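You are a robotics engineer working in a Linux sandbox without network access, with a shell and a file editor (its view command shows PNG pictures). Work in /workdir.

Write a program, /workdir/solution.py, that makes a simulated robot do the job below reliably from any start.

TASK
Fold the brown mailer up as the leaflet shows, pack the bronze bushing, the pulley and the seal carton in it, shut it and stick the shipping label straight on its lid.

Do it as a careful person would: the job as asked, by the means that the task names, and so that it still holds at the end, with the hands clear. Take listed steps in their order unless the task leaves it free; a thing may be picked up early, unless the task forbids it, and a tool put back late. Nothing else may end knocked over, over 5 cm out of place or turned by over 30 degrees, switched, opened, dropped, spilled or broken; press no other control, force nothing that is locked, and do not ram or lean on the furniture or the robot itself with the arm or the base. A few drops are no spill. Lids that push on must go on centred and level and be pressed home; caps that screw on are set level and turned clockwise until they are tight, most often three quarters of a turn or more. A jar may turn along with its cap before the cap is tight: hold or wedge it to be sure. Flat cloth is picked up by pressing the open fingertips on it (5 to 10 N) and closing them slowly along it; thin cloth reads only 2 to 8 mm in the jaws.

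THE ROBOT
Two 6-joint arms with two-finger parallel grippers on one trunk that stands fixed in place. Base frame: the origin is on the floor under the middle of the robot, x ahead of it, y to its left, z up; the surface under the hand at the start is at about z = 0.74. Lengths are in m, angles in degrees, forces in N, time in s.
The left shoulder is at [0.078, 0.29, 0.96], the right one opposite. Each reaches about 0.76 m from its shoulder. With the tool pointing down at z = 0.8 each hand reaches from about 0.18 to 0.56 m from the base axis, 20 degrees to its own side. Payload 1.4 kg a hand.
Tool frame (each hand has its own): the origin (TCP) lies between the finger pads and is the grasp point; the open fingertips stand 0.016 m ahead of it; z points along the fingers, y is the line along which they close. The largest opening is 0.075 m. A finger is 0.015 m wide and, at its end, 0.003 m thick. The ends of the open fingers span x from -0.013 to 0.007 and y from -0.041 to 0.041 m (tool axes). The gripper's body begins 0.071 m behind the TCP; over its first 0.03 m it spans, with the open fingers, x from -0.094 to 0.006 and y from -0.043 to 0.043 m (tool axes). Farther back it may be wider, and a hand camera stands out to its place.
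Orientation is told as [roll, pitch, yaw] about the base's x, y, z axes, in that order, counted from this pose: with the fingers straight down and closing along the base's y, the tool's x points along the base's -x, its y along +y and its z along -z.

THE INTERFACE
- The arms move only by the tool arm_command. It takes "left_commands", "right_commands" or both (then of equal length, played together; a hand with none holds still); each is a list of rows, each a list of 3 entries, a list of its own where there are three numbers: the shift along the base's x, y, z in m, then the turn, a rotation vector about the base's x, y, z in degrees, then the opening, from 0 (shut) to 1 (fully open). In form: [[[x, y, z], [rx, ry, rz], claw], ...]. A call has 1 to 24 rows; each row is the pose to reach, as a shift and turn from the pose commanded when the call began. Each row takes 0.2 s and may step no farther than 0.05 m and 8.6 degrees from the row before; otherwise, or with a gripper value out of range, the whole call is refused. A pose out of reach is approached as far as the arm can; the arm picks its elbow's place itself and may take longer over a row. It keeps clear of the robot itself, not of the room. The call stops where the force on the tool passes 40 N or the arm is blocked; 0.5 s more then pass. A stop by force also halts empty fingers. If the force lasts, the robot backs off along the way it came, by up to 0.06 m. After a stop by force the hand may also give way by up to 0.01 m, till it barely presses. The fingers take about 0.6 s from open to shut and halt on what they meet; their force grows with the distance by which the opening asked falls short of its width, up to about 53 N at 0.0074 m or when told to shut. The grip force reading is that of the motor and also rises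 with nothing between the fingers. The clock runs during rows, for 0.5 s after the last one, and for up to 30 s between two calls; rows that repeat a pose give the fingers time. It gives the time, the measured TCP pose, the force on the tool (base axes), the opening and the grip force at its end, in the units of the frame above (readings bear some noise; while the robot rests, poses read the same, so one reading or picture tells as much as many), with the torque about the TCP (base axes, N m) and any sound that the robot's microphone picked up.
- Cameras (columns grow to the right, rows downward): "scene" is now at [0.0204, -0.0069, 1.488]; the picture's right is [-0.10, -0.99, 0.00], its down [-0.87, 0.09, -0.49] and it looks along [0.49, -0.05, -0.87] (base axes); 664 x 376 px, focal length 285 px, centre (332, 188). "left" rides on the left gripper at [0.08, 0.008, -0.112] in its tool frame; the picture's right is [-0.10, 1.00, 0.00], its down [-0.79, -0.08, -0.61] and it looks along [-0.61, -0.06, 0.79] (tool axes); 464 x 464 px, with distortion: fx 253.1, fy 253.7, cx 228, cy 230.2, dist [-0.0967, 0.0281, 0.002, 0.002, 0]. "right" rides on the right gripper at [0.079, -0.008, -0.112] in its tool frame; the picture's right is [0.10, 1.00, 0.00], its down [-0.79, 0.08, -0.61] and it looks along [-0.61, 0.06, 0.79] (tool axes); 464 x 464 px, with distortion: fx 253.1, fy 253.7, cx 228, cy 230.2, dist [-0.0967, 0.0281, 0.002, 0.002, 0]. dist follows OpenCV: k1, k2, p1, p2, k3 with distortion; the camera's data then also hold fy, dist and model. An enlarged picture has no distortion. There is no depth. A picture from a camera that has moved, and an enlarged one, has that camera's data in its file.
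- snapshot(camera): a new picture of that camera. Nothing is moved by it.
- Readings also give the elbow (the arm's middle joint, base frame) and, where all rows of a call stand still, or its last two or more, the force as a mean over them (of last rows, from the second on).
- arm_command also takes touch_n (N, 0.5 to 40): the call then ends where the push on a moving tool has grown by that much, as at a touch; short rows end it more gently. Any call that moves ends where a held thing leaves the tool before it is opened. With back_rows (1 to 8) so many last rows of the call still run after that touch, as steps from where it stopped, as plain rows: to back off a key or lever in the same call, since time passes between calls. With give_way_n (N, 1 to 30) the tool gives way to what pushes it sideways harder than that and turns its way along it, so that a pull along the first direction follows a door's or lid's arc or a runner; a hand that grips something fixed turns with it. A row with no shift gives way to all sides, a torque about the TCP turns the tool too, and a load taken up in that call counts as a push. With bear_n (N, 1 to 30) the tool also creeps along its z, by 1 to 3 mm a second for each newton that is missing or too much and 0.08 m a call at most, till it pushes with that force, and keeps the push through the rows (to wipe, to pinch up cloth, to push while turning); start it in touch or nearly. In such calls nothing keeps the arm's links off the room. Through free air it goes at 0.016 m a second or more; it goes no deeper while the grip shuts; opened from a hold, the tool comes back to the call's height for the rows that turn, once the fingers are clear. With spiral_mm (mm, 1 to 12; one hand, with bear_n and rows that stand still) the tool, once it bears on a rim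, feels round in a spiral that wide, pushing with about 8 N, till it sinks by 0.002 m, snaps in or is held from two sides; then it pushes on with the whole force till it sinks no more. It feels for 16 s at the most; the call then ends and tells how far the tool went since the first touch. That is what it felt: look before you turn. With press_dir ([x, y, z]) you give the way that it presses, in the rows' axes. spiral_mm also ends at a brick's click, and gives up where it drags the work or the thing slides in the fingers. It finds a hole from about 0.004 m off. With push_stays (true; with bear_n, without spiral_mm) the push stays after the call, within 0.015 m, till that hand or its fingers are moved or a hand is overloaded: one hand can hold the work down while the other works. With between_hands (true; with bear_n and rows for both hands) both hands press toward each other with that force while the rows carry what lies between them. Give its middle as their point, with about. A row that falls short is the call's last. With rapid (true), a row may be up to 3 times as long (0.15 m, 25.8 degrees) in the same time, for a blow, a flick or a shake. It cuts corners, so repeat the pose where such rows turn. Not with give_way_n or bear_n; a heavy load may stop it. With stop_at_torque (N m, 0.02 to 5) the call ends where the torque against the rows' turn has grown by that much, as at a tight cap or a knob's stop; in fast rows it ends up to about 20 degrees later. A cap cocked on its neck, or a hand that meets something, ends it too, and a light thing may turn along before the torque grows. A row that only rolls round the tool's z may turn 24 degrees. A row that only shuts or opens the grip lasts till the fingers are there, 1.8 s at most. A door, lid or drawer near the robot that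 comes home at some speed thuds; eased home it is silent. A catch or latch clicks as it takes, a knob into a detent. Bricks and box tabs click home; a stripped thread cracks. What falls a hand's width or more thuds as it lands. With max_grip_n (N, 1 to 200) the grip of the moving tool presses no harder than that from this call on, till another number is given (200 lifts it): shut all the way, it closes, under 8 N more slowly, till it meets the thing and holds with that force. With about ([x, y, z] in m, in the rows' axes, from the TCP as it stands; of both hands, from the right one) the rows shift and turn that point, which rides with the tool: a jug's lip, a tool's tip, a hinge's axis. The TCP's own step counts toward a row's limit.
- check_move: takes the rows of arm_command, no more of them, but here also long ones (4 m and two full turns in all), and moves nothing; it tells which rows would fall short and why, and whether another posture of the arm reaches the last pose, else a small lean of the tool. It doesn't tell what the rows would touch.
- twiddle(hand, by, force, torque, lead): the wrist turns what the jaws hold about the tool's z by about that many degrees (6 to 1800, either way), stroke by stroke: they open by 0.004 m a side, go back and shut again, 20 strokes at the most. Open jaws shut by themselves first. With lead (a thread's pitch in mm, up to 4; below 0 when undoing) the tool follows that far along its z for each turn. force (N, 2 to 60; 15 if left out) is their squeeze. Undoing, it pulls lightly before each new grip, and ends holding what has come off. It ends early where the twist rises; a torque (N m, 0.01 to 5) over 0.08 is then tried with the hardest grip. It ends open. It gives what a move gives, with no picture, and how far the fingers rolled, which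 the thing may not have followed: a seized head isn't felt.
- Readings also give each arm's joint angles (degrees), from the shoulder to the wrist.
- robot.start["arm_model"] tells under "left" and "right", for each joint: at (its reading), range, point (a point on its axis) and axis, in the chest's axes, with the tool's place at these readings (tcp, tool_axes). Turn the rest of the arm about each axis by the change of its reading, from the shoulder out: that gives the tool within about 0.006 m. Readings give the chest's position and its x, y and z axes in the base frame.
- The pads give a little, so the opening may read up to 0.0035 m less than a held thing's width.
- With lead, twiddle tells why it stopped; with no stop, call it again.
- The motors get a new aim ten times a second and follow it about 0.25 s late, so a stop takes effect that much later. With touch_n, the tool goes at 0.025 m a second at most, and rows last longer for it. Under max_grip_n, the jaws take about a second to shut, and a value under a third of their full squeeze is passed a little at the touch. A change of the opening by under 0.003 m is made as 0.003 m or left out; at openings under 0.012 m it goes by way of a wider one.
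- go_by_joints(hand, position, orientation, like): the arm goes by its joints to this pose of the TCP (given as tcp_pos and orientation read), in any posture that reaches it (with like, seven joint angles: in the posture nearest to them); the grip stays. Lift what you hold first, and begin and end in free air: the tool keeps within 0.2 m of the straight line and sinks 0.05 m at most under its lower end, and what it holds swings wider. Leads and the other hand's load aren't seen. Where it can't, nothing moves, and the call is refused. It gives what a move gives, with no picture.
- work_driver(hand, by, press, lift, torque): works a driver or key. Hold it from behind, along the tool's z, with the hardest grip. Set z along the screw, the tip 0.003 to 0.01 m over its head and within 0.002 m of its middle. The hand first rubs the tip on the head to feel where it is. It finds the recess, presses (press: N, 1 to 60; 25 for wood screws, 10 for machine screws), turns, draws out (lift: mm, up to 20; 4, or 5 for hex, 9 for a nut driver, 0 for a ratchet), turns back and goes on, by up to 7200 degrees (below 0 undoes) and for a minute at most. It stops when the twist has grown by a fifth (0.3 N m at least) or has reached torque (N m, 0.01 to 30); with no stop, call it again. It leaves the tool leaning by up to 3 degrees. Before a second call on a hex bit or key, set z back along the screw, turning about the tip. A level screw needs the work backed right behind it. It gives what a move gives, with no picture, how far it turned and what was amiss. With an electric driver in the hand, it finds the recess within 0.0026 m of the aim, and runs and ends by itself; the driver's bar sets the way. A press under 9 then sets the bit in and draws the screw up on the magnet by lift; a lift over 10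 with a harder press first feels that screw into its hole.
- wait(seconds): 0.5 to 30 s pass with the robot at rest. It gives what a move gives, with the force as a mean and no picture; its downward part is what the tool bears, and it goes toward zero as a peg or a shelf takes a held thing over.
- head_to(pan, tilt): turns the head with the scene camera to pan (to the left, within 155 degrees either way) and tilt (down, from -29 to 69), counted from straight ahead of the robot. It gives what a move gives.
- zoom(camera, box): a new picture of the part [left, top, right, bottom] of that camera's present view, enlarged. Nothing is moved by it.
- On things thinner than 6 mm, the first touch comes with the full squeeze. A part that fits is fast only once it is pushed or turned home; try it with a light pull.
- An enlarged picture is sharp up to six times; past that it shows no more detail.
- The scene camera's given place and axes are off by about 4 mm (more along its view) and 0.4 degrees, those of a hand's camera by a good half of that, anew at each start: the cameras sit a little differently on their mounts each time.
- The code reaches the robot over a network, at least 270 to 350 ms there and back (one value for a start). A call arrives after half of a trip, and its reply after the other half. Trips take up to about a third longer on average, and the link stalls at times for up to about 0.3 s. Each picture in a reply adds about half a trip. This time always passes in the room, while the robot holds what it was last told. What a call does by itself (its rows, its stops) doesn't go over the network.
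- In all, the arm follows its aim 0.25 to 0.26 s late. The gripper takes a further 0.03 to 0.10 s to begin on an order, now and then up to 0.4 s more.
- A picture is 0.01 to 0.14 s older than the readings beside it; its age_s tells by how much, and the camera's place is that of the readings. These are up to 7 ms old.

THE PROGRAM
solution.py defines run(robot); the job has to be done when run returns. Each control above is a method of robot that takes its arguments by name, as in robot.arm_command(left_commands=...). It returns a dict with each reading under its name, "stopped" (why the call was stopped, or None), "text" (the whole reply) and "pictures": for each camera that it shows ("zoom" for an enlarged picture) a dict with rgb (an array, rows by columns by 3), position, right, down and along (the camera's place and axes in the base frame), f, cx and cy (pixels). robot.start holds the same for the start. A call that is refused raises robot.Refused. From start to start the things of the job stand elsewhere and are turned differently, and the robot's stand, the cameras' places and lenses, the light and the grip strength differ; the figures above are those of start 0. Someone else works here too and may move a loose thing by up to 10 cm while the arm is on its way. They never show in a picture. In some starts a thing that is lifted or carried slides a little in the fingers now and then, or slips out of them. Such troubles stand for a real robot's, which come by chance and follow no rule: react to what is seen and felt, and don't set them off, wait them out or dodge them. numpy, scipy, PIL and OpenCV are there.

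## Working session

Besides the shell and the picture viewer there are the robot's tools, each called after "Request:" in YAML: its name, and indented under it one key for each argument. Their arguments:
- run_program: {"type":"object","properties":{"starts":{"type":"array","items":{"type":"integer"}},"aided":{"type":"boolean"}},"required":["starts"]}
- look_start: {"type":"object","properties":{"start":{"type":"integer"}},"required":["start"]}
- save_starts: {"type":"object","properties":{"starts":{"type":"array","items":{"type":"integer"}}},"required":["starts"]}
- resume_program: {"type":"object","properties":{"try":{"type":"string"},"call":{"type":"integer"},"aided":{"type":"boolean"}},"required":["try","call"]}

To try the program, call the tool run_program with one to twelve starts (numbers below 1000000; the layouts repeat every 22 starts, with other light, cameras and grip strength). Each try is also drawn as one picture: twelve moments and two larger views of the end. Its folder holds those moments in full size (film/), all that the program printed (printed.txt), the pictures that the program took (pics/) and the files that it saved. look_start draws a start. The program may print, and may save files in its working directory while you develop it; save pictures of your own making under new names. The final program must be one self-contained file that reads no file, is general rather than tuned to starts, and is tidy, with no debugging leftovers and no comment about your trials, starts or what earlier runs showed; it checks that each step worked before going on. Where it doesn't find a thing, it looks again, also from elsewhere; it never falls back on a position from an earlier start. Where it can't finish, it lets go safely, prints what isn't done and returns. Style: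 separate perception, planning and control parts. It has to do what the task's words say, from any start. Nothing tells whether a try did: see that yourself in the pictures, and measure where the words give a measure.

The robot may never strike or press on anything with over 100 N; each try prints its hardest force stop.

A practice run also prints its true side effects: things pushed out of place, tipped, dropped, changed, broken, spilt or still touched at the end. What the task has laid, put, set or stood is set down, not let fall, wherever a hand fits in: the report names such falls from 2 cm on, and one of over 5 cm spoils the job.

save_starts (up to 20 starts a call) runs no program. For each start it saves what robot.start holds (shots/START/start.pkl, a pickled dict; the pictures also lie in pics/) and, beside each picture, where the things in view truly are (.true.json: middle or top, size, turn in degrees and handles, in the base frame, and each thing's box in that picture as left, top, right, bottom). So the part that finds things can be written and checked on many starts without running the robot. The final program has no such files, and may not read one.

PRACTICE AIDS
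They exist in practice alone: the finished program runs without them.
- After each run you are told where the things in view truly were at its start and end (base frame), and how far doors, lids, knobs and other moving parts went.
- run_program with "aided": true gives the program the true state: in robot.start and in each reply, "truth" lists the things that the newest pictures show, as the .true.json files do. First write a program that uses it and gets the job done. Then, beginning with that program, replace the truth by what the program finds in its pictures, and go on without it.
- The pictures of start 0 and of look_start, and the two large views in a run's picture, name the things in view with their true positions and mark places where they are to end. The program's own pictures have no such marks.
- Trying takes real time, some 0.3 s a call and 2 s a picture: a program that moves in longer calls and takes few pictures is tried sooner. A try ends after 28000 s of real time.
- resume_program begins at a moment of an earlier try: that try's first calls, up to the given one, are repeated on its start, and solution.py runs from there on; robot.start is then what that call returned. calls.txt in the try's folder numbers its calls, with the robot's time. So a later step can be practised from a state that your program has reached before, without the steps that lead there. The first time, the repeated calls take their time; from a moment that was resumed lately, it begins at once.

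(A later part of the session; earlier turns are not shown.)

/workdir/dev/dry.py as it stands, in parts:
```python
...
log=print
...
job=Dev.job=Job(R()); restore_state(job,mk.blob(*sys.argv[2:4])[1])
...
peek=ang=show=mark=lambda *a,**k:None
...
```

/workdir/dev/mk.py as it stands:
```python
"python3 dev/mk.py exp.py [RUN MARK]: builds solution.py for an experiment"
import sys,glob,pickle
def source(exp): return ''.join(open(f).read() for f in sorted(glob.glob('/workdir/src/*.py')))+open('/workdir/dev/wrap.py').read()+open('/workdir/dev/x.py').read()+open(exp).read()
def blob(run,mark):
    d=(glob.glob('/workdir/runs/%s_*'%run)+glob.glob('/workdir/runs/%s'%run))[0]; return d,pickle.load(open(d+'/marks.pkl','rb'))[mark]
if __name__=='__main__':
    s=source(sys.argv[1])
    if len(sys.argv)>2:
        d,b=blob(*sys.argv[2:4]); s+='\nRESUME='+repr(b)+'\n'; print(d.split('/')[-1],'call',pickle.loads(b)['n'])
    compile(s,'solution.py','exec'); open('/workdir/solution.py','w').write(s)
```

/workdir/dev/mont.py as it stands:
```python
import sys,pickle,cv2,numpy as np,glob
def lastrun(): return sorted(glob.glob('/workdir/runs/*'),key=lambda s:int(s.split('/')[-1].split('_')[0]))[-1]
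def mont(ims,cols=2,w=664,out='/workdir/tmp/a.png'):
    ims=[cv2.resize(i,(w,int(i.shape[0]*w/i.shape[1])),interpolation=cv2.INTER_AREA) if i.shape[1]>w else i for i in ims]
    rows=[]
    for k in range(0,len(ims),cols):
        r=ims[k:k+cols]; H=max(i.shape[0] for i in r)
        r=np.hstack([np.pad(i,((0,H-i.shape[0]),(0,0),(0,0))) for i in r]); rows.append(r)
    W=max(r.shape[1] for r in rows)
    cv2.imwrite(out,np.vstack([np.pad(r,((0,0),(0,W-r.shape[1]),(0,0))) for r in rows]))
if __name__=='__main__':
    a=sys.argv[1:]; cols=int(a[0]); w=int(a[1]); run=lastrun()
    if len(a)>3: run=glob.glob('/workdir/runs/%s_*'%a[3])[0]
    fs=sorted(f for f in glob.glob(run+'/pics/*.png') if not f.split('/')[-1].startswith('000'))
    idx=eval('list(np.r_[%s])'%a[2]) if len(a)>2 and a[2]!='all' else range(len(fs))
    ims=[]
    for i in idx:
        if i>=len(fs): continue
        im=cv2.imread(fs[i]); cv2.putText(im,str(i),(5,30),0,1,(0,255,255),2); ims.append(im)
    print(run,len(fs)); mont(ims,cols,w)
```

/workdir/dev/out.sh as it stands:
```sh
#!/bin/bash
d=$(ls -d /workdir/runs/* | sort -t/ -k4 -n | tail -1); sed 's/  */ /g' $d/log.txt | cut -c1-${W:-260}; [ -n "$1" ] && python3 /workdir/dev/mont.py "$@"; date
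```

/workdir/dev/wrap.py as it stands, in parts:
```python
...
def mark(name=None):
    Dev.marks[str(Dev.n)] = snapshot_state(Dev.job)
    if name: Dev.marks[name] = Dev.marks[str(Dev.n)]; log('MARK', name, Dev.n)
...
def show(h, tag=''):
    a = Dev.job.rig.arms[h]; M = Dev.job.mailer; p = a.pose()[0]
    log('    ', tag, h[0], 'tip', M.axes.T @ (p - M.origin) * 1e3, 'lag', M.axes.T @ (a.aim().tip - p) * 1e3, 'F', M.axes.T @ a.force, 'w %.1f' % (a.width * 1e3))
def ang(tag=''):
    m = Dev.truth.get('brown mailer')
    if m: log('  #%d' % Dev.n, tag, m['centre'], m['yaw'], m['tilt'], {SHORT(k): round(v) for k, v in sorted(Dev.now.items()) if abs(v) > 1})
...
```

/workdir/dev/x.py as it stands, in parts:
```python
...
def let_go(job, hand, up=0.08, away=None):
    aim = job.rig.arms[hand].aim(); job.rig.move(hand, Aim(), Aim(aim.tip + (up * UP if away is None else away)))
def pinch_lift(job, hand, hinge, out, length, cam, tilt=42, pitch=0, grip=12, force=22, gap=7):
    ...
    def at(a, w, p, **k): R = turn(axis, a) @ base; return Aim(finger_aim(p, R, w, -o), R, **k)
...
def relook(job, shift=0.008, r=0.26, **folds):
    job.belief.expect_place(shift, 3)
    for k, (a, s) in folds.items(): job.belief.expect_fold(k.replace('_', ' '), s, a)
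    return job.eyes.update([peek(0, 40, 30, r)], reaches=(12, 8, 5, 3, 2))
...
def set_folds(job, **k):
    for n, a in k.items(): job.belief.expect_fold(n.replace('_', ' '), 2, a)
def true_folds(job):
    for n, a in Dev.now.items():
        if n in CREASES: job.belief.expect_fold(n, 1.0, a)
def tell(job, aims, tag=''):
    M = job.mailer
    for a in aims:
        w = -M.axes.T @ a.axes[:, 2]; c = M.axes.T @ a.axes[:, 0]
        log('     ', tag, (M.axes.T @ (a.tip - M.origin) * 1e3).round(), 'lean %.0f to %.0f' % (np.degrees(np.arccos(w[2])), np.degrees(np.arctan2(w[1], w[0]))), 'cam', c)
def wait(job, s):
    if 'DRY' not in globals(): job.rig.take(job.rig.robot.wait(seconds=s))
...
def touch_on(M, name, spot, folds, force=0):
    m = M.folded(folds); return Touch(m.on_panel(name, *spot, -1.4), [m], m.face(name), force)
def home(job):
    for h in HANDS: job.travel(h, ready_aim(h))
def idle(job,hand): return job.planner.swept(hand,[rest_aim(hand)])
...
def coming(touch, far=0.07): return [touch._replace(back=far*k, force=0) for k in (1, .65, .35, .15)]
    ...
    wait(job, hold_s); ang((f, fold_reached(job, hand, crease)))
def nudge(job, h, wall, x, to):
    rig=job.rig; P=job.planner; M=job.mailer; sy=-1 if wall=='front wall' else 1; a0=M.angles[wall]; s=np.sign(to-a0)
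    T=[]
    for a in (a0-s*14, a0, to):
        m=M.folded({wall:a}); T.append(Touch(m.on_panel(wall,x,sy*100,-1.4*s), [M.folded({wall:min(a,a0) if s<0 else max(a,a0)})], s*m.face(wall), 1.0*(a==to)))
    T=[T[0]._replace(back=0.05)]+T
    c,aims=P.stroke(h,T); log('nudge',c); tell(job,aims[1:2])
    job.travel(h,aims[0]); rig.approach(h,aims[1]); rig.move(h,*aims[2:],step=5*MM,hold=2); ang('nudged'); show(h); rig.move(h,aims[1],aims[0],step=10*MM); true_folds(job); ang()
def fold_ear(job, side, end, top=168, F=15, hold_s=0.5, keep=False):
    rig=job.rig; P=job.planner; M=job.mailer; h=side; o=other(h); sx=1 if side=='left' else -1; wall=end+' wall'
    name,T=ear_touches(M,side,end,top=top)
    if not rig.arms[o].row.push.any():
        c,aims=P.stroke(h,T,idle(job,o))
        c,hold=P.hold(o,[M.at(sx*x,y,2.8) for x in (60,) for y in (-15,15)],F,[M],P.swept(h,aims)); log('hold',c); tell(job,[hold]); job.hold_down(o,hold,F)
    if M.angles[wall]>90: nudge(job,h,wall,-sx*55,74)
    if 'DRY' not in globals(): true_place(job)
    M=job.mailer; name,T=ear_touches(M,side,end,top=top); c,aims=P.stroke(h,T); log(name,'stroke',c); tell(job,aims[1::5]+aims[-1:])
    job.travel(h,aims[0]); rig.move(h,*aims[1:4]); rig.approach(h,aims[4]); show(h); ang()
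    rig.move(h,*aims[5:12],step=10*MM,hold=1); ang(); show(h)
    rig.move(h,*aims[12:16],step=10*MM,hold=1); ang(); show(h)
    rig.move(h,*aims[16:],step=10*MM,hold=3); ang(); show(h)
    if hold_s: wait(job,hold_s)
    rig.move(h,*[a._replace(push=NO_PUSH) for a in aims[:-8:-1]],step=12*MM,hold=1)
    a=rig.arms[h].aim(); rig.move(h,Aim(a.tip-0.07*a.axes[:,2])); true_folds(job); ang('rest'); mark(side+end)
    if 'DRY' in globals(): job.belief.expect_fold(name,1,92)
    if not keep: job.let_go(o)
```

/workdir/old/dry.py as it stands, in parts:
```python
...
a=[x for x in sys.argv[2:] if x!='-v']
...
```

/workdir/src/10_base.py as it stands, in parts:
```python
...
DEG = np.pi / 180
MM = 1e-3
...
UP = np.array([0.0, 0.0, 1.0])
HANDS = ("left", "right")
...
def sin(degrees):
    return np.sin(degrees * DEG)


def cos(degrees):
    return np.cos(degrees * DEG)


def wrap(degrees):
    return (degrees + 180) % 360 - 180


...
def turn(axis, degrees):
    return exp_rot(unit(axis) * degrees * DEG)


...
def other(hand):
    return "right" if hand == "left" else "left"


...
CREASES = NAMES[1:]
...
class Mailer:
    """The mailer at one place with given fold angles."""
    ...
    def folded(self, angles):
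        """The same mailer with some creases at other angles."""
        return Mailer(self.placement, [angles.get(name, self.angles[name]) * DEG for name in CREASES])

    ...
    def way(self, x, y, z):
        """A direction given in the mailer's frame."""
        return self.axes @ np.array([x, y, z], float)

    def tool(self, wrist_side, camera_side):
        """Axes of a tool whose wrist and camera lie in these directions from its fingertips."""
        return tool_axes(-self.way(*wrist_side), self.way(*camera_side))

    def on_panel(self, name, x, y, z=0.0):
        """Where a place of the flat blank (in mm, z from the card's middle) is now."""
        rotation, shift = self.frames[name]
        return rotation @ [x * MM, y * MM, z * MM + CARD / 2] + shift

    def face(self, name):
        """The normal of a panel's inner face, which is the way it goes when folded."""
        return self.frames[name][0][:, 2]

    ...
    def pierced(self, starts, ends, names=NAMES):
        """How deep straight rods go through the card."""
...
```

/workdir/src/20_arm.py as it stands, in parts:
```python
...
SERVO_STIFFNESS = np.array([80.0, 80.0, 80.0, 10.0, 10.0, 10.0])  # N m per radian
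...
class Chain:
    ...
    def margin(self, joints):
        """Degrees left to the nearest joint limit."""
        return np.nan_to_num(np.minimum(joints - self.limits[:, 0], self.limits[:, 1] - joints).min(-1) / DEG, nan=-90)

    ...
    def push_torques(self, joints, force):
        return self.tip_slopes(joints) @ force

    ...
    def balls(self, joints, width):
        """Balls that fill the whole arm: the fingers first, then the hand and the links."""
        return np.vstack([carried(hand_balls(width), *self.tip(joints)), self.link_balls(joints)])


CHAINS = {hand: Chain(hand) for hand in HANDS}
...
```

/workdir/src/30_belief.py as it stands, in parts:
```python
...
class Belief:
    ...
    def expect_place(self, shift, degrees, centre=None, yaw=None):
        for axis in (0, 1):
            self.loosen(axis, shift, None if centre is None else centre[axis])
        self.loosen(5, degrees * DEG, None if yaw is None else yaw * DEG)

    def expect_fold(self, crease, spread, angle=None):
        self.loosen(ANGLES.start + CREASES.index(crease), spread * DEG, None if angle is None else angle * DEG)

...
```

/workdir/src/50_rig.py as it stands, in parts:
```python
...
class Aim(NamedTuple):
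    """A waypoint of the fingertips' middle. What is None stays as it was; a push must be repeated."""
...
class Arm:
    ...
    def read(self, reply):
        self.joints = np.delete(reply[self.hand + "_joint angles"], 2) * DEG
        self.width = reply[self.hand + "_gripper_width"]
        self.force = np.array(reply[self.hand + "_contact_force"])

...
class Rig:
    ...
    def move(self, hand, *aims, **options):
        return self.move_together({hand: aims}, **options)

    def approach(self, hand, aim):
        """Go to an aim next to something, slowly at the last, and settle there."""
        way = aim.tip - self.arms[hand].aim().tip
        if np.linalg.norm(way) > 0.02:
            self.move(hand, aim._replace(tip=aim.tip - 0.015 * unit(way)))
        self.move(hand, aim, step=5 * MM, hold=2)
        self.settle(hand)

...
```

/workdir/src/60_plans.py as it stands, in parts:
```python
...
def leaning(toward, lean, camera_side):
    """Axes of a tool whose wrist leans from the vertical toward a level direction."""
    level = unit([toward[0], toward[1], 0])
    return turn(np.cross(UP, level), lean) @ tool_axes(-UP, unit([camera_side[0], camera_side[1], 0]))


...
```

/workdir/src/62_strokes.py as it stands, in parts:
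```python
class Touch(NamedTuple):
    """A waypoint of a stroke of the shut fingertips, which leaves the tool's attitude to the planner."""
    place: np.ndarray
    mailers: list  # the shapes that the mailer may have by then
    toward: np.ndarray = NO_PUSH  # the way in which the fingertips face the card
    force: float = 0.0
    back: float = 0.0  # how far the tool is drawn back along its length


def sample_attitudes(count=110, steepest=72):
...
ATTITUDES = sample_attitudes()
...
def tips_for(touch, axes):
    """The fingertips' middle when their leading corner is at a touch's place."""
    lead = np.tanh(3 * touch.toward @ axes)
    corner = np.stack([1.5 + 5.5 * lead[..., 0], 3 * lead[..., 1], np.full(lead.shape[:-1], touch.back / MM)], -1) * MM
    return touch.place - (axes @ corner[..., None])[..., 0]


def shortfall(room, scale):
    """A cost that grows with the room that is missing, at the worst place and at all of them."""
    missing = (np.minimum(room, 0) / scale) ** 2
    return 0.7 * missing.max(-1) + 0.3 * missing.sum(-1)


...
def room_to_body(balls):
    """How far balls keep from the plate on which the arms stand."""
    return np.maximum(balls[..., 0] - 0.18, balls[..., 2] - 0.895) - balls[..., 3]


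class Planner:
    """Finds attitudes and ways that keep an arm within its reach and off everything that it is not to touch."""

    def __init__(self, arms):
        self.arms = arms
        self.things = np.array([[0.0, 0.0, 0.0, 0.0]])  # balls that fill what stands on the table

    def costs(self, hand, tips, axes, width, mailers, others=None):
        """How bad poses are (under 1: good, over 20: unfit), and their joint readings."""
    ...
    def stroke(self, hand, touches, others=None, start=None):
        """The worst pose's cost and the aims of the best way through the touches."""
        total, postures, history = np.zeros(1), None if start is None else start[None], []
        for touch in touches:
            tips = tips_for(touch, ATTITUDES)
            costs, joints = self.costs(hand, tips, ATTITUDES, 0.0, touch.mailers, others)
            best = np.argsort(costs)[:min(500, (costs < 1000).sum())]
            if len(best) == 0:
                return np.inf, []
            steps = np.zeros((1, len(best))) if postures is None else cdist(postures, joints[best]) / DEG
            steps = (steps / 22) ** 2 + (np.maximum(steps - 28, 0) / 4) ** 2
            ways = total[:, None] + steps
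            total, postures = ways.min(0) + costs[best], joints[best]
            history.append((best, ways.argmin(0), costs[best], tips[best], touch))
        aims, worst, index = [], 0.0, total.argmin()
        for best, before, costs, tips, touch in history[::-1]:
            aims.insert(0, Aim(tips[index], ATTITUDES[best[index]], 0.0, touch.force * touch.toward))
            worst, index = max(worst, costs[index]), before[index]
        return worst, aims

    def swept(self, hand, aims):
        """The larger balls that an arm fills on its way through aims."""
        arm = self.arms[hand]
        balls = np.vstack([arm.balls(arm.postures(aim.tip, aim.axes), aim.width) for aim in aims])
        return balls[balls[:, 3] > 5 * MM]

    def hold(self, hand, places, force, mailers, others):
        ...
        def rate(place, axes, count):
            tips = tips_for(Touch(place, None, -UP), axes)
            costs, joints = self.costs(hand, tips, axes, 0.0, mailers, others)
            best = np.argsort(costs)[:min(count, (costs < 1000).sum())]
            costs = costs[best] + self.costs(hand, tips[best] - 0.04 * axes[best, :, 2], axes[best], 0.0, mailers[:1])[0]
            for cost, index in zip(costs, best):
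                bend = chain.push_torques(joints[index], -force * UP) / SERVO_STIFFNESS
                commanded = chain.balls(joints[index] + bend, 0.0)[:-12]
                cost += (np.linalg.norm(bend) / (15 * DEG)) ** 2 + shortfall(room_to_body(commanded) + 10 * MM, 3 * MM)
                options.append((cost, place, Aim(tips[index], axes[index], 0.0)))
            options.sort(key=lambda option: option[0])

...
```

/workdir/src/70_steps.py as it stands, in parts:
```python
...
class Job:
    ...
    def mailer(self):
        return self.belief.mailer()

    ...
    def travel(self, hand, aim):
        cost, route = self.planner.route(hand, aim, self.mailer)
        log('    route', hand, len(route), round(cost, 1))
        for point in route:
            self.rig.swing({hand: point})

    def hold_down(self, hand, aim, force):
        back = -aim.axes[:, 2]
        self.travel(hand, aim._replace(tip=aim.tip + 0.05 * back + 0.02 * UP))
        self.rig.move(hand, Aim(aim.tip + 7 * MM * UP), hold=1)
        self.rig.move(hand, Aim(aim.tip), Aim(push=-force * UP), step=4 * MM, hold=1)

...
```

```bash
cd /workdir
cat >> dev/x.py <<'E'
def moved(M, xy, yaw):
    p=M.placement.copy(); p[:2]=xy; p[5]=yaw*DEG; return Mailer(p,[M.angles[n]*DEG for n in CREASES])
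def shift_box(job, xy, yaw, hands=HANDS):
    rig=job.rig; P=job.planner; M=job.mailer.folded({'front wall':90}); sw=wrap(yaw-M.yaw); n=max(2,int(abs(sw)/10)+2)
    Ms=[moved(M,M.origin[:2]+s*(np.array(xy)-M.origin[:2]),M.yaw+s*sw) for s in np.linspace(0,1,n)]; opts=[]
    for h in hands:
        G=[(x,cam,lean) for x in (-40,-25,25,40) for cam in (-1,1) for lean in (-35,-20,0,20,35)]
        c=np.max([P.costs(h,np.array([m.at(x,-51.7,40) for x,_,_ in G]),np.array([m.tool((sin(l),0,cos(l)),(cam,0,0)) for _,cam,l in G]),0.04,[m],idle(job,other(h)))[0] for m in Ms],0)
        opts.append((c.min(),h,G[c.argmin()]))
    c,h,(x,cam,l)=min(opts); log('shift',c,h,x,cam,l)
    aims=[Aim(m.at(x,-51.7,40),m.tool((sin(l),0,cos(l)),(cam,0,0))) for m in Ms]
    job.travel(h,Aim(aims[0].tip-0.05*aims[0].axes[:,2],aims[0].axes,0.04)); rig.approach(h,aims[0]); show(h)
    rig.move(h,Aim(width=0.0),hold=5,max_grip_n=15); show(h); ang('gripped')
    rig.move(h,*[a._replace(tip=a.tip+0.004*UP) for a in aims],aims[-1],hold=2); show(h); ang('moved')
    job.belief.expect_place(0.005,2,xy,yaw); set_folds(job,front_wall=88)
    rig.move(h,Aim(width=0.04),hold=2,max_grip_n=200); rig.move(h,Aim(aims[-1].tip-0.06*aims[-1].axes[:,2])); ang('free'); return h
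def plan_pinch(job, crease, spots, out, length, tilts, hands=HANDS):
    P=job.planner; M=job.mailer; o=M.way(*out,0); axis=np.cross(o,UP); w=length*MM; opts=[]
    for h in hands:
        G=[(s,cam,p) for s in spots for cam in (-1,1) for p in range(-30,46,10)]
        base=np.array([leaning(cam*axis,p,cam*axis) for _,cam,p in G]); places=np.array([M.at(*s,2.8) for s,_,_ in G])
        def cost(a):
            R=turn(axis,a)@base; tips=places+(turn(axis,a)@o)*w/2+0.004*UP
            return P.costs(h,tips,R,w+0.004,[M.folded({crease:a-3})],idle(job,other(h)))[0]
        c0=np.maximum(cost(0),cost(20))+np.array([(p/30)**2 for _,_,p in G])
        for t in tilts:
            c=np.maximum(c0,cost(t))+(max(tilts)-t)/6; opts.append((round(c.min(),1),h,t,G[c.argmin()]))
    return sorted(opts)
def pinch_auto(job, crease, spots, out, length, tilts=(36,44,52), hands=HANDS):
    c,h,t,(s,cam,p)=plan_pinch(job,crease,spots,out,length,tilts,hands)[0]; log('pinch',c,h,t,s,cam,p)
    pinch_lift(job,h,s,out,length,cam*np.cross([*out,0],UP)[:2],tilt=t,pitch=p); job.belief.expect_fold(crease,4,0.5*(t-6)); return h
E
cat > dev/e21.py <<'E'
def exp(job):
    rig=job.rig; P=job.planner
    for tag,pose,f in (('flat',(.383,.047,-60),{n:0 for n in CREASES}),('flat',(.39,.1,-90),{n:0 for n in CREASES}),('walls',(.39,.1,-90),{'front wall':88,'back wall':88,'lid':-30,'tuck flap':20,**{n:-45 for n in CREASES if 'ear' in n}}),('ears',(.39,.1,-90),{n:95 for n in CREASES if 'ear' in n})):
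        job.belief.mean[[0,1,5]]=pose[0],pose[1],pose[2]*DEG; set_folds(job,**f); log(tag,pose)
        for side,sx in (('left',-1),('right',1)):
            log('  ',side,plan_pinch(job,side+' inner wall',[(sx*163,y) for y in (-25,25)],(sx,0),62.6,(36,44,52))[:3])
E
time python3 dev/dry.py dev/e21.py 047 front | sed 's/  */ /g; s/np.float64//g'
```

```text
flat (0.383, 0.047, -60)
 left [((1.8), 'left', 44, ((-163, 25), -1, 10)), ((2.8), 'left', 36, ((-163, 25), -1, 0)), ((4.5), 'left', 52, ((-163, 25), -1, 20))]
 right [((0.2), 'right', 52, ((163, -25), 1, 0)), ((1.5), 'right', 44, ((163, -25), 1, 0)), ((2.8), 'right', 36, ((163, -25), 1, 0))]
flat (0.39, 0.1, -90)
 left [((0.2), 'left', 52, ((-163, -25), -1, 0)), ((1.5), 'left', 44, ((-163, -25), -1, 0)), ((2.8), 'left', 36, ((-163, -25), -1, 0))]
 right [((0.2), 'left', 52, ((163, -25), 1, 10)), ((1.1), 'right', 52, ((163, 25), 1, 30)), ((1.5), 'left', 44, ((163, -25), 1, 10))]
walls (0.39, 0.1, -90)
 left [((4.7), 'left', 36, ((-163, 25), -1, 40)), ((11.3), 'left', 44, ((-163, 25), -1, 40)), ((17.3), 'left', 52, ((-163, 25), -1, 40))]
 right [((4.7), 'left', 36, ((163, 25), 1, 40)), ((4.7), 'right', 36, ((163, 25), 1, 40)), ((11.3), 'left', 44, ((163, 25), 1, 40))]
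ears (0.39, 0.1, -90)
 left [((5.3), 'left', 36, ((-163, -25), -1, 30)), ((30.2), 'left', 44, ((-163, -25), -1, 30)), ((87.5), 'left', 52, ((-163, 25), -1, 30))]
 right [((5.3), 'left', 36, ((163, -25), 1, 30)), ((5.3), 'right', 36, ((163, -25), 1, 30)), ((30.2), 'left', 44, ((163, -25), 1, 30))]
ok 137
real	0m1.161s
user	0m1.212s
sys	0m0.089s
```

```bash
cd /workdir && python3 - <<'E'
s=open('src/62_strokes.py').read()
s=s.replace('''    back: float = 0.0  # how far the tool is drawn back along its length
''','''    back: float = 0.0  # how far the tool is drawn back along its length
    attitudes: np.ndarray = None  # the only tool axes allowed
''')
s=s.replace('''            tips = tips_for(touch, ATTITUDES)
            costs, joints = self.costs(hand, tips, ATTITUDES, 0.0, touch.mailers, others)''','''            axes = ATTITUDES if touch.attitudes is None else touch.attitudes
            tips = tips_for(touch, axes)
            costs, joints = self.costs(hand, tips, axes, 0.0, touch.mailers, others)''')
s=s.replace("history.append((best, ways.argmin(0), costs[best], tips[best], touch))","history.append((axes[best], ways.argmin(0), costs[best], tips[best], touch))")
s=s.replace("for best, before, costs, tips, touch in history[::-1]:","for axes, before, costs, tips, touch in history[::-1]:").replace("ATTITUDES[best[index]]","axes[index]")
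open('src/62_strokes.py','w').write(s)
E
cat >> dev/x.py <<'E'
def chain(side,o,t,i): return {side+' outer wall':o,side+' wall top':t,side+' inner wall':i}
def roll_plan(job, side, h, others, y=-22):
    P=job.planner; M=job.mailer; sx=-1 if side=='left' else 1; name=side+' inner wall'; i0=M.angles[name]
    T=coming(Touch(M.at(sx*212,-62,7),[M]),0.05)[::2]+[Touch(M.at(sx*212,-62,7),[M])]
    T+=[Touch(M.at(sx*212,-38,7),[M.folded(chain(side,5,2,i0))])]
    S=[(10,3,i0),(20,5,i0),(30,8,i0),(40,12,i0),(50,16,i0),(60,20,23),(70,24,26),(80,28,29),(88,33,33)]
    for k,(o,t,i) in enumerate(S):
        c=touch_on(M,name,(sx*np.interp(o,[10,60],[210,203]),np.interp(o,[30,80],[-36,y])),chain(side,o,t,i),0.5)
        T.append(c._replace(mailers=[M.folded(chain(side,o+np.interp(o,[30,80],[7,0]),t,i))]))
    A=np.array([M.tool((0,-sin(l),cos(l)),(0,cam,0)) for l in (0,7,14) for cam in (-1,1)])
    end=M.folded(chain(side,90,90,90)); ok=P.costs(h,np.tile(M.at(sx*90,y,24),(len(A),1)),A,0.016,[end],others)[0]
    T[-1]=T[-1]._replace(attitudes=A[ok<ok.min()+2])
    c,aims=P.stroke(h,T,others); log('roll',c,ok.min()); return c,aims
def roll(job, side, F=15, y=-22, grip=25):
    rig=job.rig; P=job.planner; M=job.mailer; h=side; o=other(h); sx=-1 if side=='left' else 1
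    c,aims=roll_plan(job,side,h,idle(job,o),y); tell(job,aims[2::3]+aims[-1:]); A=aims[-1].axes
    def jaws(xi,z,xo): return Aim(M.at(sx*(xi+xo)/2,y,z),A,(xo-xi)*MM)
    x0,_,z0=M.axes.T@(aims[-1].tip-M.origin)/MM*[sx,1,1]
    over=[jaws(x0,z0,x0+w) for w in (10,20,30,40,50,60,70)]
    down=[jaws(88+40*cos(a),64+40*sin(a),xo) for a,xo in ((170,116),(185,116),(200,116),(215,114),(230,110),(245,104))]
    c,hold=P.hold(o,[M.at(-sx*x,v,2.8) for x in (60,) for v in (-15,15)],F,[M],P.swept(h,aims+over+down)); log('hold',c); tell(job,[hold]); job.hold_down(o,hold,F)
    job.travel(h,aims[0]); rig.move(h,aims[1]); rig.approach(h,aims[2]); show(h); mark('entry')
    rig.move(h,aims[3],step=8*MM,hold=1); ang(); show(h)
    for part in (aims[4:7],aims[7:10],aims[10:]): rig.move(h,*part,step=12*MM,hold=1); ang(); show(h)
    rig.move(h,*over,hold=2); ang('open'); show(h); peek(sx*80,0,50,.1); mark('open')
    for part in (down[:2],down[2:4],down[4:]): rig.move(h,*part,step=6*MM,hold=1); ang(); show(h)
    peek(sx*80,0,50,.1); mark('down')
    rig.move(h,jaws(80,24,100),step=4*MM,hold=1); ang(); show(h)
    r=rig.move(h,Aim(width=0.0),hold=6,max_grip_n=grip); ang('shut'); show(h); mark('shut')
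    rig.move(h,Aim(width=0.035),hold=2,max_grip_n=200); ang('opened'); rig.move(h,jaws(72,95,107)); ang(); true_folds(job); job.let_go(o)
E
cat > dev/e20.py <<'E'
def exp(job):
    set_folds(job,right_back_ear=-42,left_lid_wing=43)
    shift_box(job,(.39,.10),-90); home(job); relook(job,right_back_ear=(-42,5)); mark('shifted')
    fold_ear(job,'right','back'); home(job); relook(job); mark('ears')
    pinch_auto(job,'right inner wall',[(163,y) for y in (-25,25)],(1,0),62.6,hands=('right',)); home(job); relook(job); mark('pinched')
    roll(job,'right'); home(job); peek(0,0,30,.15); mark('rolled')
E
python3 dev/dry.py dev/e20.py 050 rightears | sed 's/  */ /g' | grep -v why; python3 dev/mk.py dev/e20.py 050 rightears
```

```text
shift 0.0 left -40 -1 0
 route left 1 0.0
 route left 1 0.0
 route right 1 0.0
hold 0.12246497727546371
 [-55. 16. 4.] lean 15 to -168 cam [-0.9 -0.2 -0.3]
 route left 1 0.0
right back ear stroke 2.1629685423786604
 [131. 99. 43.] lean 50 to 7 cam [ 0. -1. 0.1]
 [112. 88. 15.] lean 50 to 7 cam [ 0. -1. 0.1]
 [125. 47. 22.] lean 39 to 0 cam [-0.5 -0.8 0.4]
 [93. 23. 32.] lean 35 to -20 cam [-0.7 -0.6 0.3]
 [54. 43. 21.] lean 33 to -72 cam [-0.8 -0.5 -0.2]
 [54. 43. 21.] lean 33 to -72 cam [-0.8 -0.5 -0.2]
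 route right 1 0.1
 ! 235 ['right'] 15 rows gap 28 margin 25 low 54 [array([ 42.5, 40.7, 107. , 3.9, 102.6, 93.4])]
 ! 236 ['right'] 15 rows gap 28 margin 25 low 54 [array([ 26.2, 39.8, 109.9, 5.9, 66. , 68.1])]
 route left 1 0.0
 route right 1 0.1
pinch 4.8 right 36 (163, -25) 1 30
 route left 1 0.0
 route right 1 0.1
roll 2.0076222836696482 0.33318060567986724
 [213. -61. 8.] lean 41 to -85 cam [-0.8 -0.5 -0.3]
 [201. -36. 53.] lean 41 to -85 cam [-1. -0.3 -0.1]
 [151. -30. 95.] lean 17 to -27 cam [-0.9 -0.3 0.2]
 [ 78. -17. 99.] lean 13 to -80 cam [-0.3 -0.9 -0.2]
 [ 59. -17. 90.] lean 14 to -90 cam [ 0. -1. -0.2]
hold 2.7743829936930178
 [-55. 16. 5.] lean 25 to -153 cam [-0.9 0. -0.4]
 route left 1 0.0
 route right 1 0.1
 ! 261 ['right'] 6 rows gap 24 margin 39 low 139 [array([45.9, 41.5, 84.9, 45.8, 99.4, 45.4])]
 ! 262 ['right'] 4 rows gap 24 margin 43 low 120 [array([45.6, 42.9, 87.2, 42.1, 99.3, 45.2])]
 ! 263 ['right'] 3 rows gap 28 margin 47 low 107 [array([45.4, 43.9, 88.9, 39.4, 99.3, 44.9])]
 ! 266 ['right'] 1 rows gap 39 margin 50 low 103 [array([45.2, 43.9, 89.8, 38.4, 99.3, 44.7])]
 route left 1 0.0
 route right 1 0.0
ok 270
050_start5 call 217
```

Request:
resume_program:
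  try: "050_start5"
  call: 217
  aided: true

```text
start 5: the program ran to its end; ended at 665 s after 35 calls; force stops 0; side effects: mp box right side is still touched; picture: runs/051_start5/film.png
truly, at the start (base frame, m): brown mailer middle [0.353, 0.16, 0.741], turned -91.0 degrees; bronze bushing middle [0.293, 0.471, 0.749], turned 61.0 degrees; brown mailer inside top [0.357, 0.16, 0.743], turned -91.0 degrees; pulley middle [0.457, 0.446, 0.748], turned 45.0 degrees; seal carton middle [0.604, 0.357, 0.748], turned 109.0 degrees; shipping label middle [0.375, -0.267, 0.815], turned -94.0 degrees; label feeder middle [0.423, -0.27, 0.777], turned -94.0 degrees; brown mailer left front ear middle [0.274, 0.275, 0.741], turned to -0.0 degrees (shut 90.0, open 0.0); brown mailer left outer wall middle [0.356, 0.285, 0.741], turned to -0.0 degrees (shut 90.0, open 0.0); brown mailer left wall top middle [0.357, 0.32, 0.741], turned to -0.0 degrees (shut 90.0, open 0.0); brown mailer left inner wall middle [0.358, 0.354, 0.741], turned to -0.0 degrees (shut 90.0, open 0.0); brown mailer front wall middle [0.27, 0.162, 0.741], turned to 0.0 degrees (shut 90.0, open 0.0); brown mailer left back ear middle [0.437, 0.271, 0.741], turned to 0.0 degrees (shut 90.0, open 0.0); brown mailer back wall middle [0.436, 0.158, 0.741], turned to -0.0 degrees (shut 90.0, open 0.0); brown mailer right front ear middle [0.269, 0.05, 0.741], turned to -0.0 degrees (shut 90.0, open 0.0); brown mailer left lid wing middle [0.52, 0.261, 0.741], turned to 0.0 degrees (shut 90.0, open 0.0)
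truly, at the end (base frame, m): brown mailer middle [0.38, 0.103, 0.741], turned -90.0 degrees; bronze bushing middle [0.293, 0.471, 0.749], turned 61.0 degrees; brown mailer inside top [0.384, 0.103, 0.743], turned -90.0 degrees; pulley middle [0.457, 0.446, 0.748], turned 45.0 degrees; seal carton middle [0.604, 0.357, 0.748], turned 109.0 degrees; shipping label middle [0.375, -0.267, 0.815], turned -94.0 degrees; brown mailer right inner wall middle [0.379, -0.091, 0.742], turned to 0.0 degrees (shut 90.0, open 0.0); brown mailer right wall top middle [0.379, -0.057, 0.742], turned to 0.1 degrees (shut 90.0, open 0.0); brown mailer right outer wall middle [0.379, -0.022, 0.742], turned to 0.1 degrees (shut 90.0, open 0.0); brown mailer right front ear middle [0.349, 0.016, 0.772], turned to 97.5 degrees (shut 90.0, open 0.0); brown mailer right back ear middle [0.42, 0.015, 0.777], turned to 95.8 degrees (shut 90.0, open 0.0); brown mailer right lid wing middle [0.491, -0.003, 0.833], turned to 0.0 degrees (shut 90.0, open 0.0); brown mailer front wall middle [0.327, 0.103, 0.773], turned to 88.1 degrees (shut 90.0, open 0.0); label feeder middle [0.423, -0.27, 0.777], turned -94.0 degrees; brown mailer back wall middle [0.442, 0.103, 0.771], turned to 69.9 degrees (shut 90.0, open 0.0); brown mailer left front ear middle [0.35, 0.19, 0.772], turned to 97.2 degrees (shut 90.0, open 0.0)
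truly, parts that move: brown mailer left front ear turns from 90 (shut) to 0 (open) degrees: -0 at the start, -45 to 172 on the way, 97.2 at the end; brown mailer left outer wall turns from 90 (shut) to 0 (open) degrees: -0 at the start, -0 to -0 on the way, 0 at the end; brown mailer left wall top turns from 90 (shut) to 0 (open) degrees: -0 at the start, -0 to -0 on the way, -0 at the end; brown mailer left inner wall turns from 90 (shut) to 0 (open) degrees: -0 at the start, -0 to -0 on the way, -0 at the end; brown mailer front wall turns from 90 (shut) to 0 (open) degrees: 0 at the start, 0 to 96.4 on the way, 88.1 at the end; brown mailer left back ear turns from 90 (shut) to 0 (open) degrees: 0 at the start, -35.6 to 168.3 on the way, 94 at the end; brown mailer back wall turns from 90 (shut) to 0 (open) degrees: -0 at the start, -0 to 93.1 on the way, 69.9 at the end; brown mailer right front ear turns from 90 (shut) to 0 (open) degrees: -0 at the start, -45 to 172 on the way, 97.5 at the end
```

```bash
cd /workdir && dev/out.sh 2 664 1:9 | grep -v "lean\|route"
```

```text
shift 0.0 left -40 -1 0
 l tip [-39.2 -51.6 36.6] lag [-0.8 -0.1 3.4] F [-0.3 -0.4 1. ] w 40.1
 l tip [-39.7 -51.3 36.6] lag [-0.2 -0.4 3.4] F [-0.9 -0.5 1.1] w 16.0
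 #223 gripped [0.375, 0.046, 0.741] -58.0 0 {'bw': 80, 'fw': 81, 'lbe': 94, 'lfe': 97, 'lW': 43, 'l': -30, 'rfe': 98}
 l tip [-106.6 12.4 40.2] lag [ 3.5 -1.9 -0.2] F [ 0.6 -0.7 1. ] w 2.5
 #224 moved [0.379, 0.103, 0.744] -90.0 1 {'bw': 80, 'fw': 88, 'lbe': 94, 'lfe': 97, 'lW': 43, 'l': -30, 'rfe': 98}
 #226 free [0.38, 0.103, 0.741] -90.0 0 {'bw': 81, 'fw': 88, 'lbe': 94, 'lfe': 97, 'lW': 43, 'l': -30, 'rfe': 98, 'tf': 17}
 #229 pic0 scene fit 0.87 [389.2 103.7] -90.1 {'fw': 90, 'bw': 80, 'l': -31, 'tf': 17, 'lfe': 97, 'lbe': 93, 'lW': 42, 'rfe': 98, 'rbe': -38}
MARK shifted 229
hold 0.11835663525911641
right back ear stroke 1.2694103337503344
 r tip [98.7 94.2 14.9] lag [ 0.1 0.3 -1. ] F [ 1.3 -5.3 0.8] w 0.0
 #237 [0.38, 0.103, 0.741] -90.0 0 {'bw': 81, 'fw': 88, 'lbe': 94, 'lfe': 97, 'rbe': -38}
 #238 [0.38, 0.103, 0.741] -90.0 0 {'bw': 89, 'lbe': 94, 'lfe': 97, 'rbe': 28, 'rfe': 98}
 r tip [125. 42. 19.3] lag [-1.1 0.7 4.3] F [-0.2 4. -1.3] w 0.0
 #239 [0.38, 0.103, 0.741] -90.0 0 {'bw': 89, 'fw': 88, 'lbe': 94, 'lfe': 97, 'rbe': 89, 'rfe': 98}
 r tip [96.4 22.7 31. ] lag [-1.1 0.7 2. ] F [ 1. 2.5 -1.3] w 0.0
 #240 [0.38, 0.103, 0.741] -90.0 0 {'bw': 65, 'fw': 88, 'lbe': 94, 'lfe': 97, 'l': -30, 'rbe': 171, 'rfe': 98}
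 r tip [50.8 54.4 30.8] lag [ 3.7 -11.3 -10.1] F [ 2.9 -2.7 1.5] w 0.0
 #243 rest [0.38, 0.103, 0.741] -90.0 0 {'bw': 70, 'fw': 88, 'lbe': 94, 'lfe': 97, 'rbe': 96}
MARK rightback 243
 #247 pic1 scene fit 0.79 [389.3 103.8] -90.1 {'fw': 90, 'bw': 70, 'l': -30, 'tf': 17, 'lfe': 97, 'lbe': 93, 'lW': 43, 'rfe': 98, 'rbe': 96}
MARK ears 247
pinch 5.1 right 36 (163, -25) 1 30
 hover r tip [194.4 -25.6 6.6] lag [-0.1 0.6 0.3] F [ 0.7 -1. 1.8] w 74.9
 #251 EXTRA {'right hand out of reach, approached as far as the arm can': "row 6 (row 6: the arm would meet the robot's body; short by 0.008 m and 2.0 degrees)"}
 pinch_lift
 rig.move(hand, at(-3, w0, place), Aim(push=down), step=3 * MM, hold=1); show(hand, 'pressed')
 ~~~~~~~~^^^^^^^^^^^^^^^^^^^^^^^^^^^^^^^^^^^^^^^^^^^^^^^^^^^^^^^^^^^^^^
 File "solution.py", line 918, in move
 return self.move_together({hand: aims}, **options)
 ~~~~~~~~~~~~~~~~~~^^^^^^^^^^^^^^^^^^^^^^^^^
 File "solution.py", line 915, in move_together
 return self.play({hand: rows[hand][1:] for hand in paths}, hold, **options)
 ~~~~~~~~~^^^^^^^^^^^^^^^^^^^^^^^^^^^^^^^^^^^^^^^^^^^^^^^^^^^^^^^^^^^
 File "solution.py", line 1377, in play
 try: return _play(s, rows, hold, **o)
 ~~~~~^^^^^^^^^^^^^^^^^^^^
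 File "solution.py", line 882, in play
 raise Stopped(trouble)
<run_path>.Stopped: right hand out of reach, approached as far as the arm can: row 6 (row 6: the arm would meet the robot's body; short by 0.008 m and 2.0 degrees)

 #251 failed [0.38, 0.103, 0.741] -90.0 0 {'bw': 70, 'fw': 88, 'lfe': 97, 'rbe': 96, 'rfe': 98}
calls 252 real 70 s
/workdir/runs/051_start5 4
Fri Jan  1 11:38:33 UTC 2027
```

View /workdir/tmp/a.png

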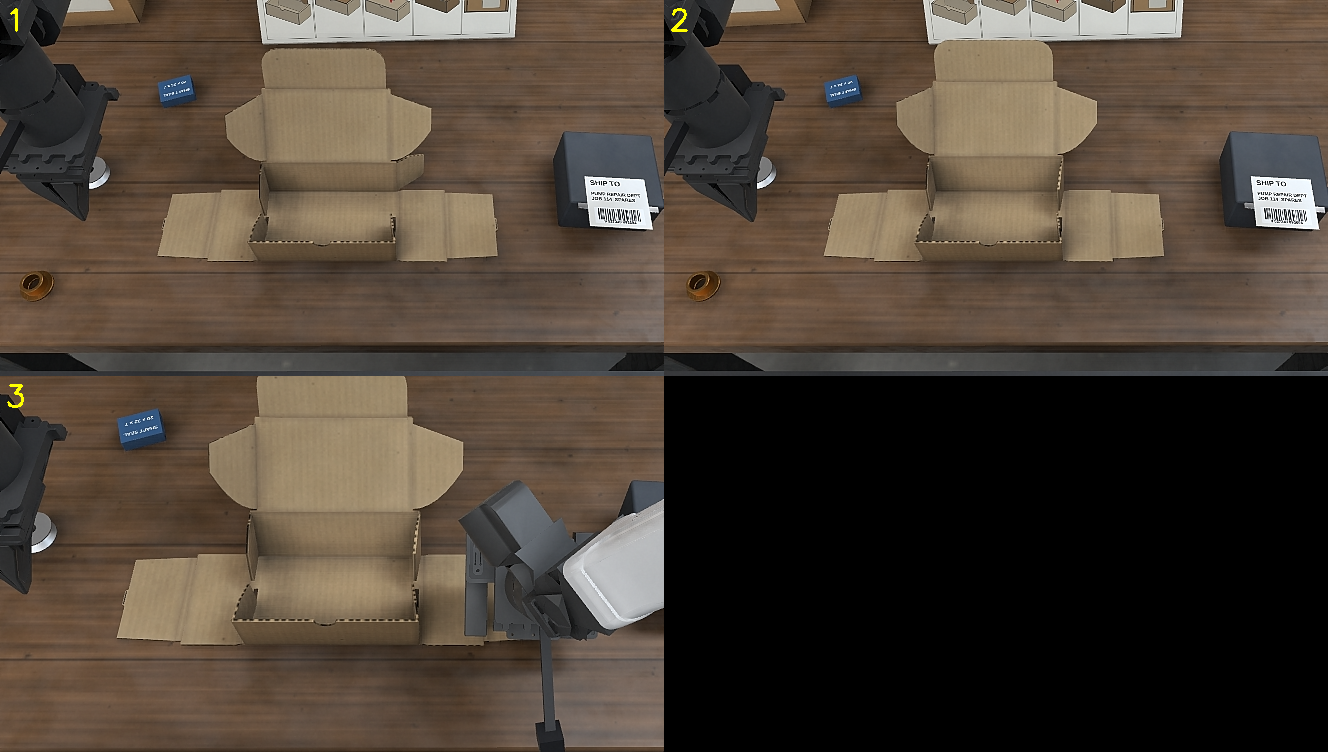

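```bash
cd /workdir && python3 - <<'E'
s=open('src/62_strokes.py').read()
s=s.replace('''                bend = chain.push_torques(joints[index], -force * UP) / SERVO_STIFFNESS
                commanded = chain.balls(joints[index] + bend, 0.0)[:-12]
                cost += (np.linalg.norm(bend) / (15 * DEG)) ** 2 + shortfall(room_to_body(commanded) + 10 * MM, 3 * MM)
                options.append((cost, place, Aim(tips[index], axes[index], 0.0)))''','''                options.append((cost + strain(chain, joints[index], -force * UP), place, Aim(tips[index], axes[index], 0.0)))''')
s=s.replace('''class Planner:''','''def strain(chain, joints, push):
    """The cost of a push: the soft joints have to be commanded far beyond their posture."""
    bend = chain.push_torques(joints, push) / SERVO_STIFFNESS
    commanded = chain.balls(joints + bend, 0.0)[:-12]
    return ((np.linalg.norm(bend) / (15 * DEG)) ** 2 + shortfall(room_to_body(commanded) + 10 * MM, 3 * MM)
            + (max(4 - chain.margin(joints + bend), 0) / 1.5) ** 2)


class Planner:''')
open('src/62_strokes.py','w').write(s)
s=open('dev/x.py').read()
s=s.replace("def plan_pinch(job, crease, spots, out, length, tilts, hands=HANDS):","def plan_pinch(job, crease, spots, out, length, tilts, hands=HANDS, force=22):")
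s=s.replace("            return P.costs(h,tips,R,w+0.004,[M.folded({crease:a-3})],idle(job,other(h)))[0]","            c,q=P.costs(h,tips,R,w+0.004,[M.folded({crease:a-3})],idle(job,other(h)))\n            return c+[strain(CHAINS[h],j,-force*UP) if v<100 else 0 for v,j in zip(c,q)]")
s=s.replace("def pinch_auto(job, crease, spots, out, length, tilts=(36,44,52), hands=HANDS):","def pinch_auto(job, crease, spots, out, length, tilts=(36,44,52), hands=HANDS, force=22):").replace("length,tilts,hands)[0]","length,tilts,hands,force)[0]").replace("tilt=t,pitch=p)","tilt=t,pitch=p,force=force)")
s=s.replace("hold=5,max_grip_n=15","hold=8,max_grip_n=15")
open('dev/x.py','w').write(s)
E
cat > dev/e20.py <<'E'
def exp(job):
    log(plan_pinch(job,'right inner wall',[(163,y) for y in (-25,25)],(1,0),62.6,(32,36,44),force=18))
    pinch_auto(job,'right inner wall',[(163,y) for y in (-25,25)],(1,0),62.6,tilts=(32,36),hands=('right',),force=18); home(job); relook(job); mark('pinched')
    roll(job,'right'); home(job); peek(0,0,30,.15); mark('rolled')
E
python3 dev/dry.py dev/e20.py 051 ears | sed 's/  */ /g; s/np.float64//g' | grep -v why; python3 dev/mk.py dev/e20.py 051 ears
```

```text
[((2.2), 'left', 36, ((163, -25), 1, 0)), ((2.8), 'left', 32, ((163, -25), 1, 0)), ((2.9), 'right', 32, ((163, -25), 1, 20)), ((5.7), 'right', 36, ((163, -25), 1, 10)), ((19.0), 'left', 44, ((163, -25), 1, 0)), ((30.2), 'right', 44, ((163, -25), 1, 30))]
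pinch 1.5 right 32 (163, -25) 1 20
 route left 1 0.0
 route right 1 0.0
roll 3.3026836190781186 0.27878081880411415
 [213. -61. 8.] lean 41 to -85 cam [-0.8 -0.5 -0.3]
 [202. -36. 52.] lean 41 to -85 cam [-1. -0.3 -0.1]
 [153. -30. 94.] lean 17 to -27 cam [-0.9 -0.3 0.2]
 [ 78. -17. 99.] lean 13 to -80 cam [-0.3 -0.9 -0.2]
 [ 59. -17. 90.] lean 14 to -90 cam [-0. -1. -0.2]
hold 1.1027091494059873
 [-57. 20. 6.] lean 28 to -127 cam [-0.5 -0.7 -0.5]
 route left 1 0.0
 route right 1 0.1
 ! 268 ['right'] 6 rows gap 26 margin 38 low 139 [array([46.3, 42. , 84. , 46.3, 99.5, 46. ])]
 ! 269 ['right'] 4 rows gap 26 margin 43 low 120 [array([46.1, 43.4, 86.3, 42.6, 99.4, 45.8])]
 ! 270 ['right'] 3 rows gap 35 margin 46 low 107 [array([45.8, 44.3, 88. , 39.9, 99.4, 45.5])]
 route left 1 0.0
 route right 1 0.0
ok 277
051_start5 call 247
```

```bash
cd /workdir && python3 - <<'E'
s=open('dev/x.py').read()
a=s.index('def nudge('); b=s.index('def fold_ear')
s=s[:a]+'''def nudge(job, h, wall, x, to, z=48, hold_s=0):
    rig=job.rig; P=job.planner; M=job.mailer; sy=-1 if wall=='front wall' else 1; a0=M.angles[wall]; s=np.sign(to-a0)
    T=[]
    for a in (a0-s*14, a0, (a0+to)/2, to):
        m=M.folded({wall:a}); T.append(Touch(m.on_panel(wall,x,sy*(51.7+z),-1.4*s), [M.folded({wall:min(a,a0) if s<0 else max(a,a0)})], s*m.face(wall), 1.0*(a==to)))
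    T=coming(T[0],.05)+T
    c,aims=P.stroke(h,T); log('nudge',c); tell(job,aims[4:5])
    job.travel(h,aims[0]); rig.move(h,*aims[1:4]); rig.approach(h,aims[4]); rig.move(h,*aims[5:],step=5*MM,hold=2); ang('nudged'); show(h)
    if hold_s: wait(job,hold_s)
    rig.move(h,*aims[5::-1],step=10*MM); true_folds(job); ang()
def hold_for(job,o,x,F=15,others=None):
    M=job.mailer; c,hold=job.planner.hold(o,[M.at(x,y,2.8) for y in (-15,15)],F,[M],idle(job,other(o)) if others is None else others); log('hold',c); job.hold_down(o,hold,F)
'''+s[b:]
open('dev/x.py','w').write(s)
E
cat > dev/e20.py <<'E'
def exp(job):
    hold_for(job,'left',-60); nudge(job,'right','back wall',82,97,z=35,hold_s=2); job.let_go('left'); home(job); mark('trimmed')
    if 'DRY' in globals(): set_folds(job,back_wall=88)
    pinch_auto(job,'right inner wall',[(163,y) for y in (-25,25)],(1,0),62.6,tilts=(36,),force=18); home(job); relook(job); mark('pinched')
    roll(job,'right'); home(job); peek(0,0,30,.15); mark('rolled')
E
python3 dev/dry.py dev/e20.py 051 ears | sed 's/  */ /g; s/np.float64//g' | grep -v "why\|route"; python3 dev/mk.py dev/e20.py 051 ears
```

```text
hold 0.10299182056218645
nudge 4.537360766273219
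 [85. 79. 28.] lean 62 to -17 cam [-0.3 -1. 0. ]
pinch 6.2 right 36 (163, 25) 1 40
roll 2.2310186067390685 0.27878081880411415
 [213. -61. 8.] lean 41 to -85 cam [-0.8 -0.5 -0.3]
 [201. -36. 53.] lean 41 to -85 cam [-1. -0.3 -0.1]
 [151. -30. 95.] lean 17 to -27 cam [-0.9 -0.3 0.2]
 [ 78. -17. 99.] lean 13 to -80 cam [-0.3 -0.9 -0.2]
 [ 59. -17. 90.] lean 14 to -90 cam [-0. -1. -0.2]
hold 2.2084024238772946
 [-55. 16. 5.] lean 25 to -153 cam [-0.9 0. -0.4]
 ! 279 ['right'] 6 rows gap 24 margin 38 low 139 [array([46.3, 42. , 84. , 46.3, 99.5, 46. ])]
 ! 280 ['right'] 4 rows gap 24 margin 43 low 120 [array([46.1, 43.4, 86.3, 42.6, 99.4, 45.8])]
 ! 281 ['right'] 3 rows gap 28 margin 46 low 107 [array([45.8, 44.3, 88. , 39.9, 99.4, 45.5])]
 ! 284 ['right'] 1 rows gap 39 margin 49 low 103 [array([45.6, 44.4, 88.9, 38.9, 99.3, 45.3])]
ok 288
051_start5 call 247
```

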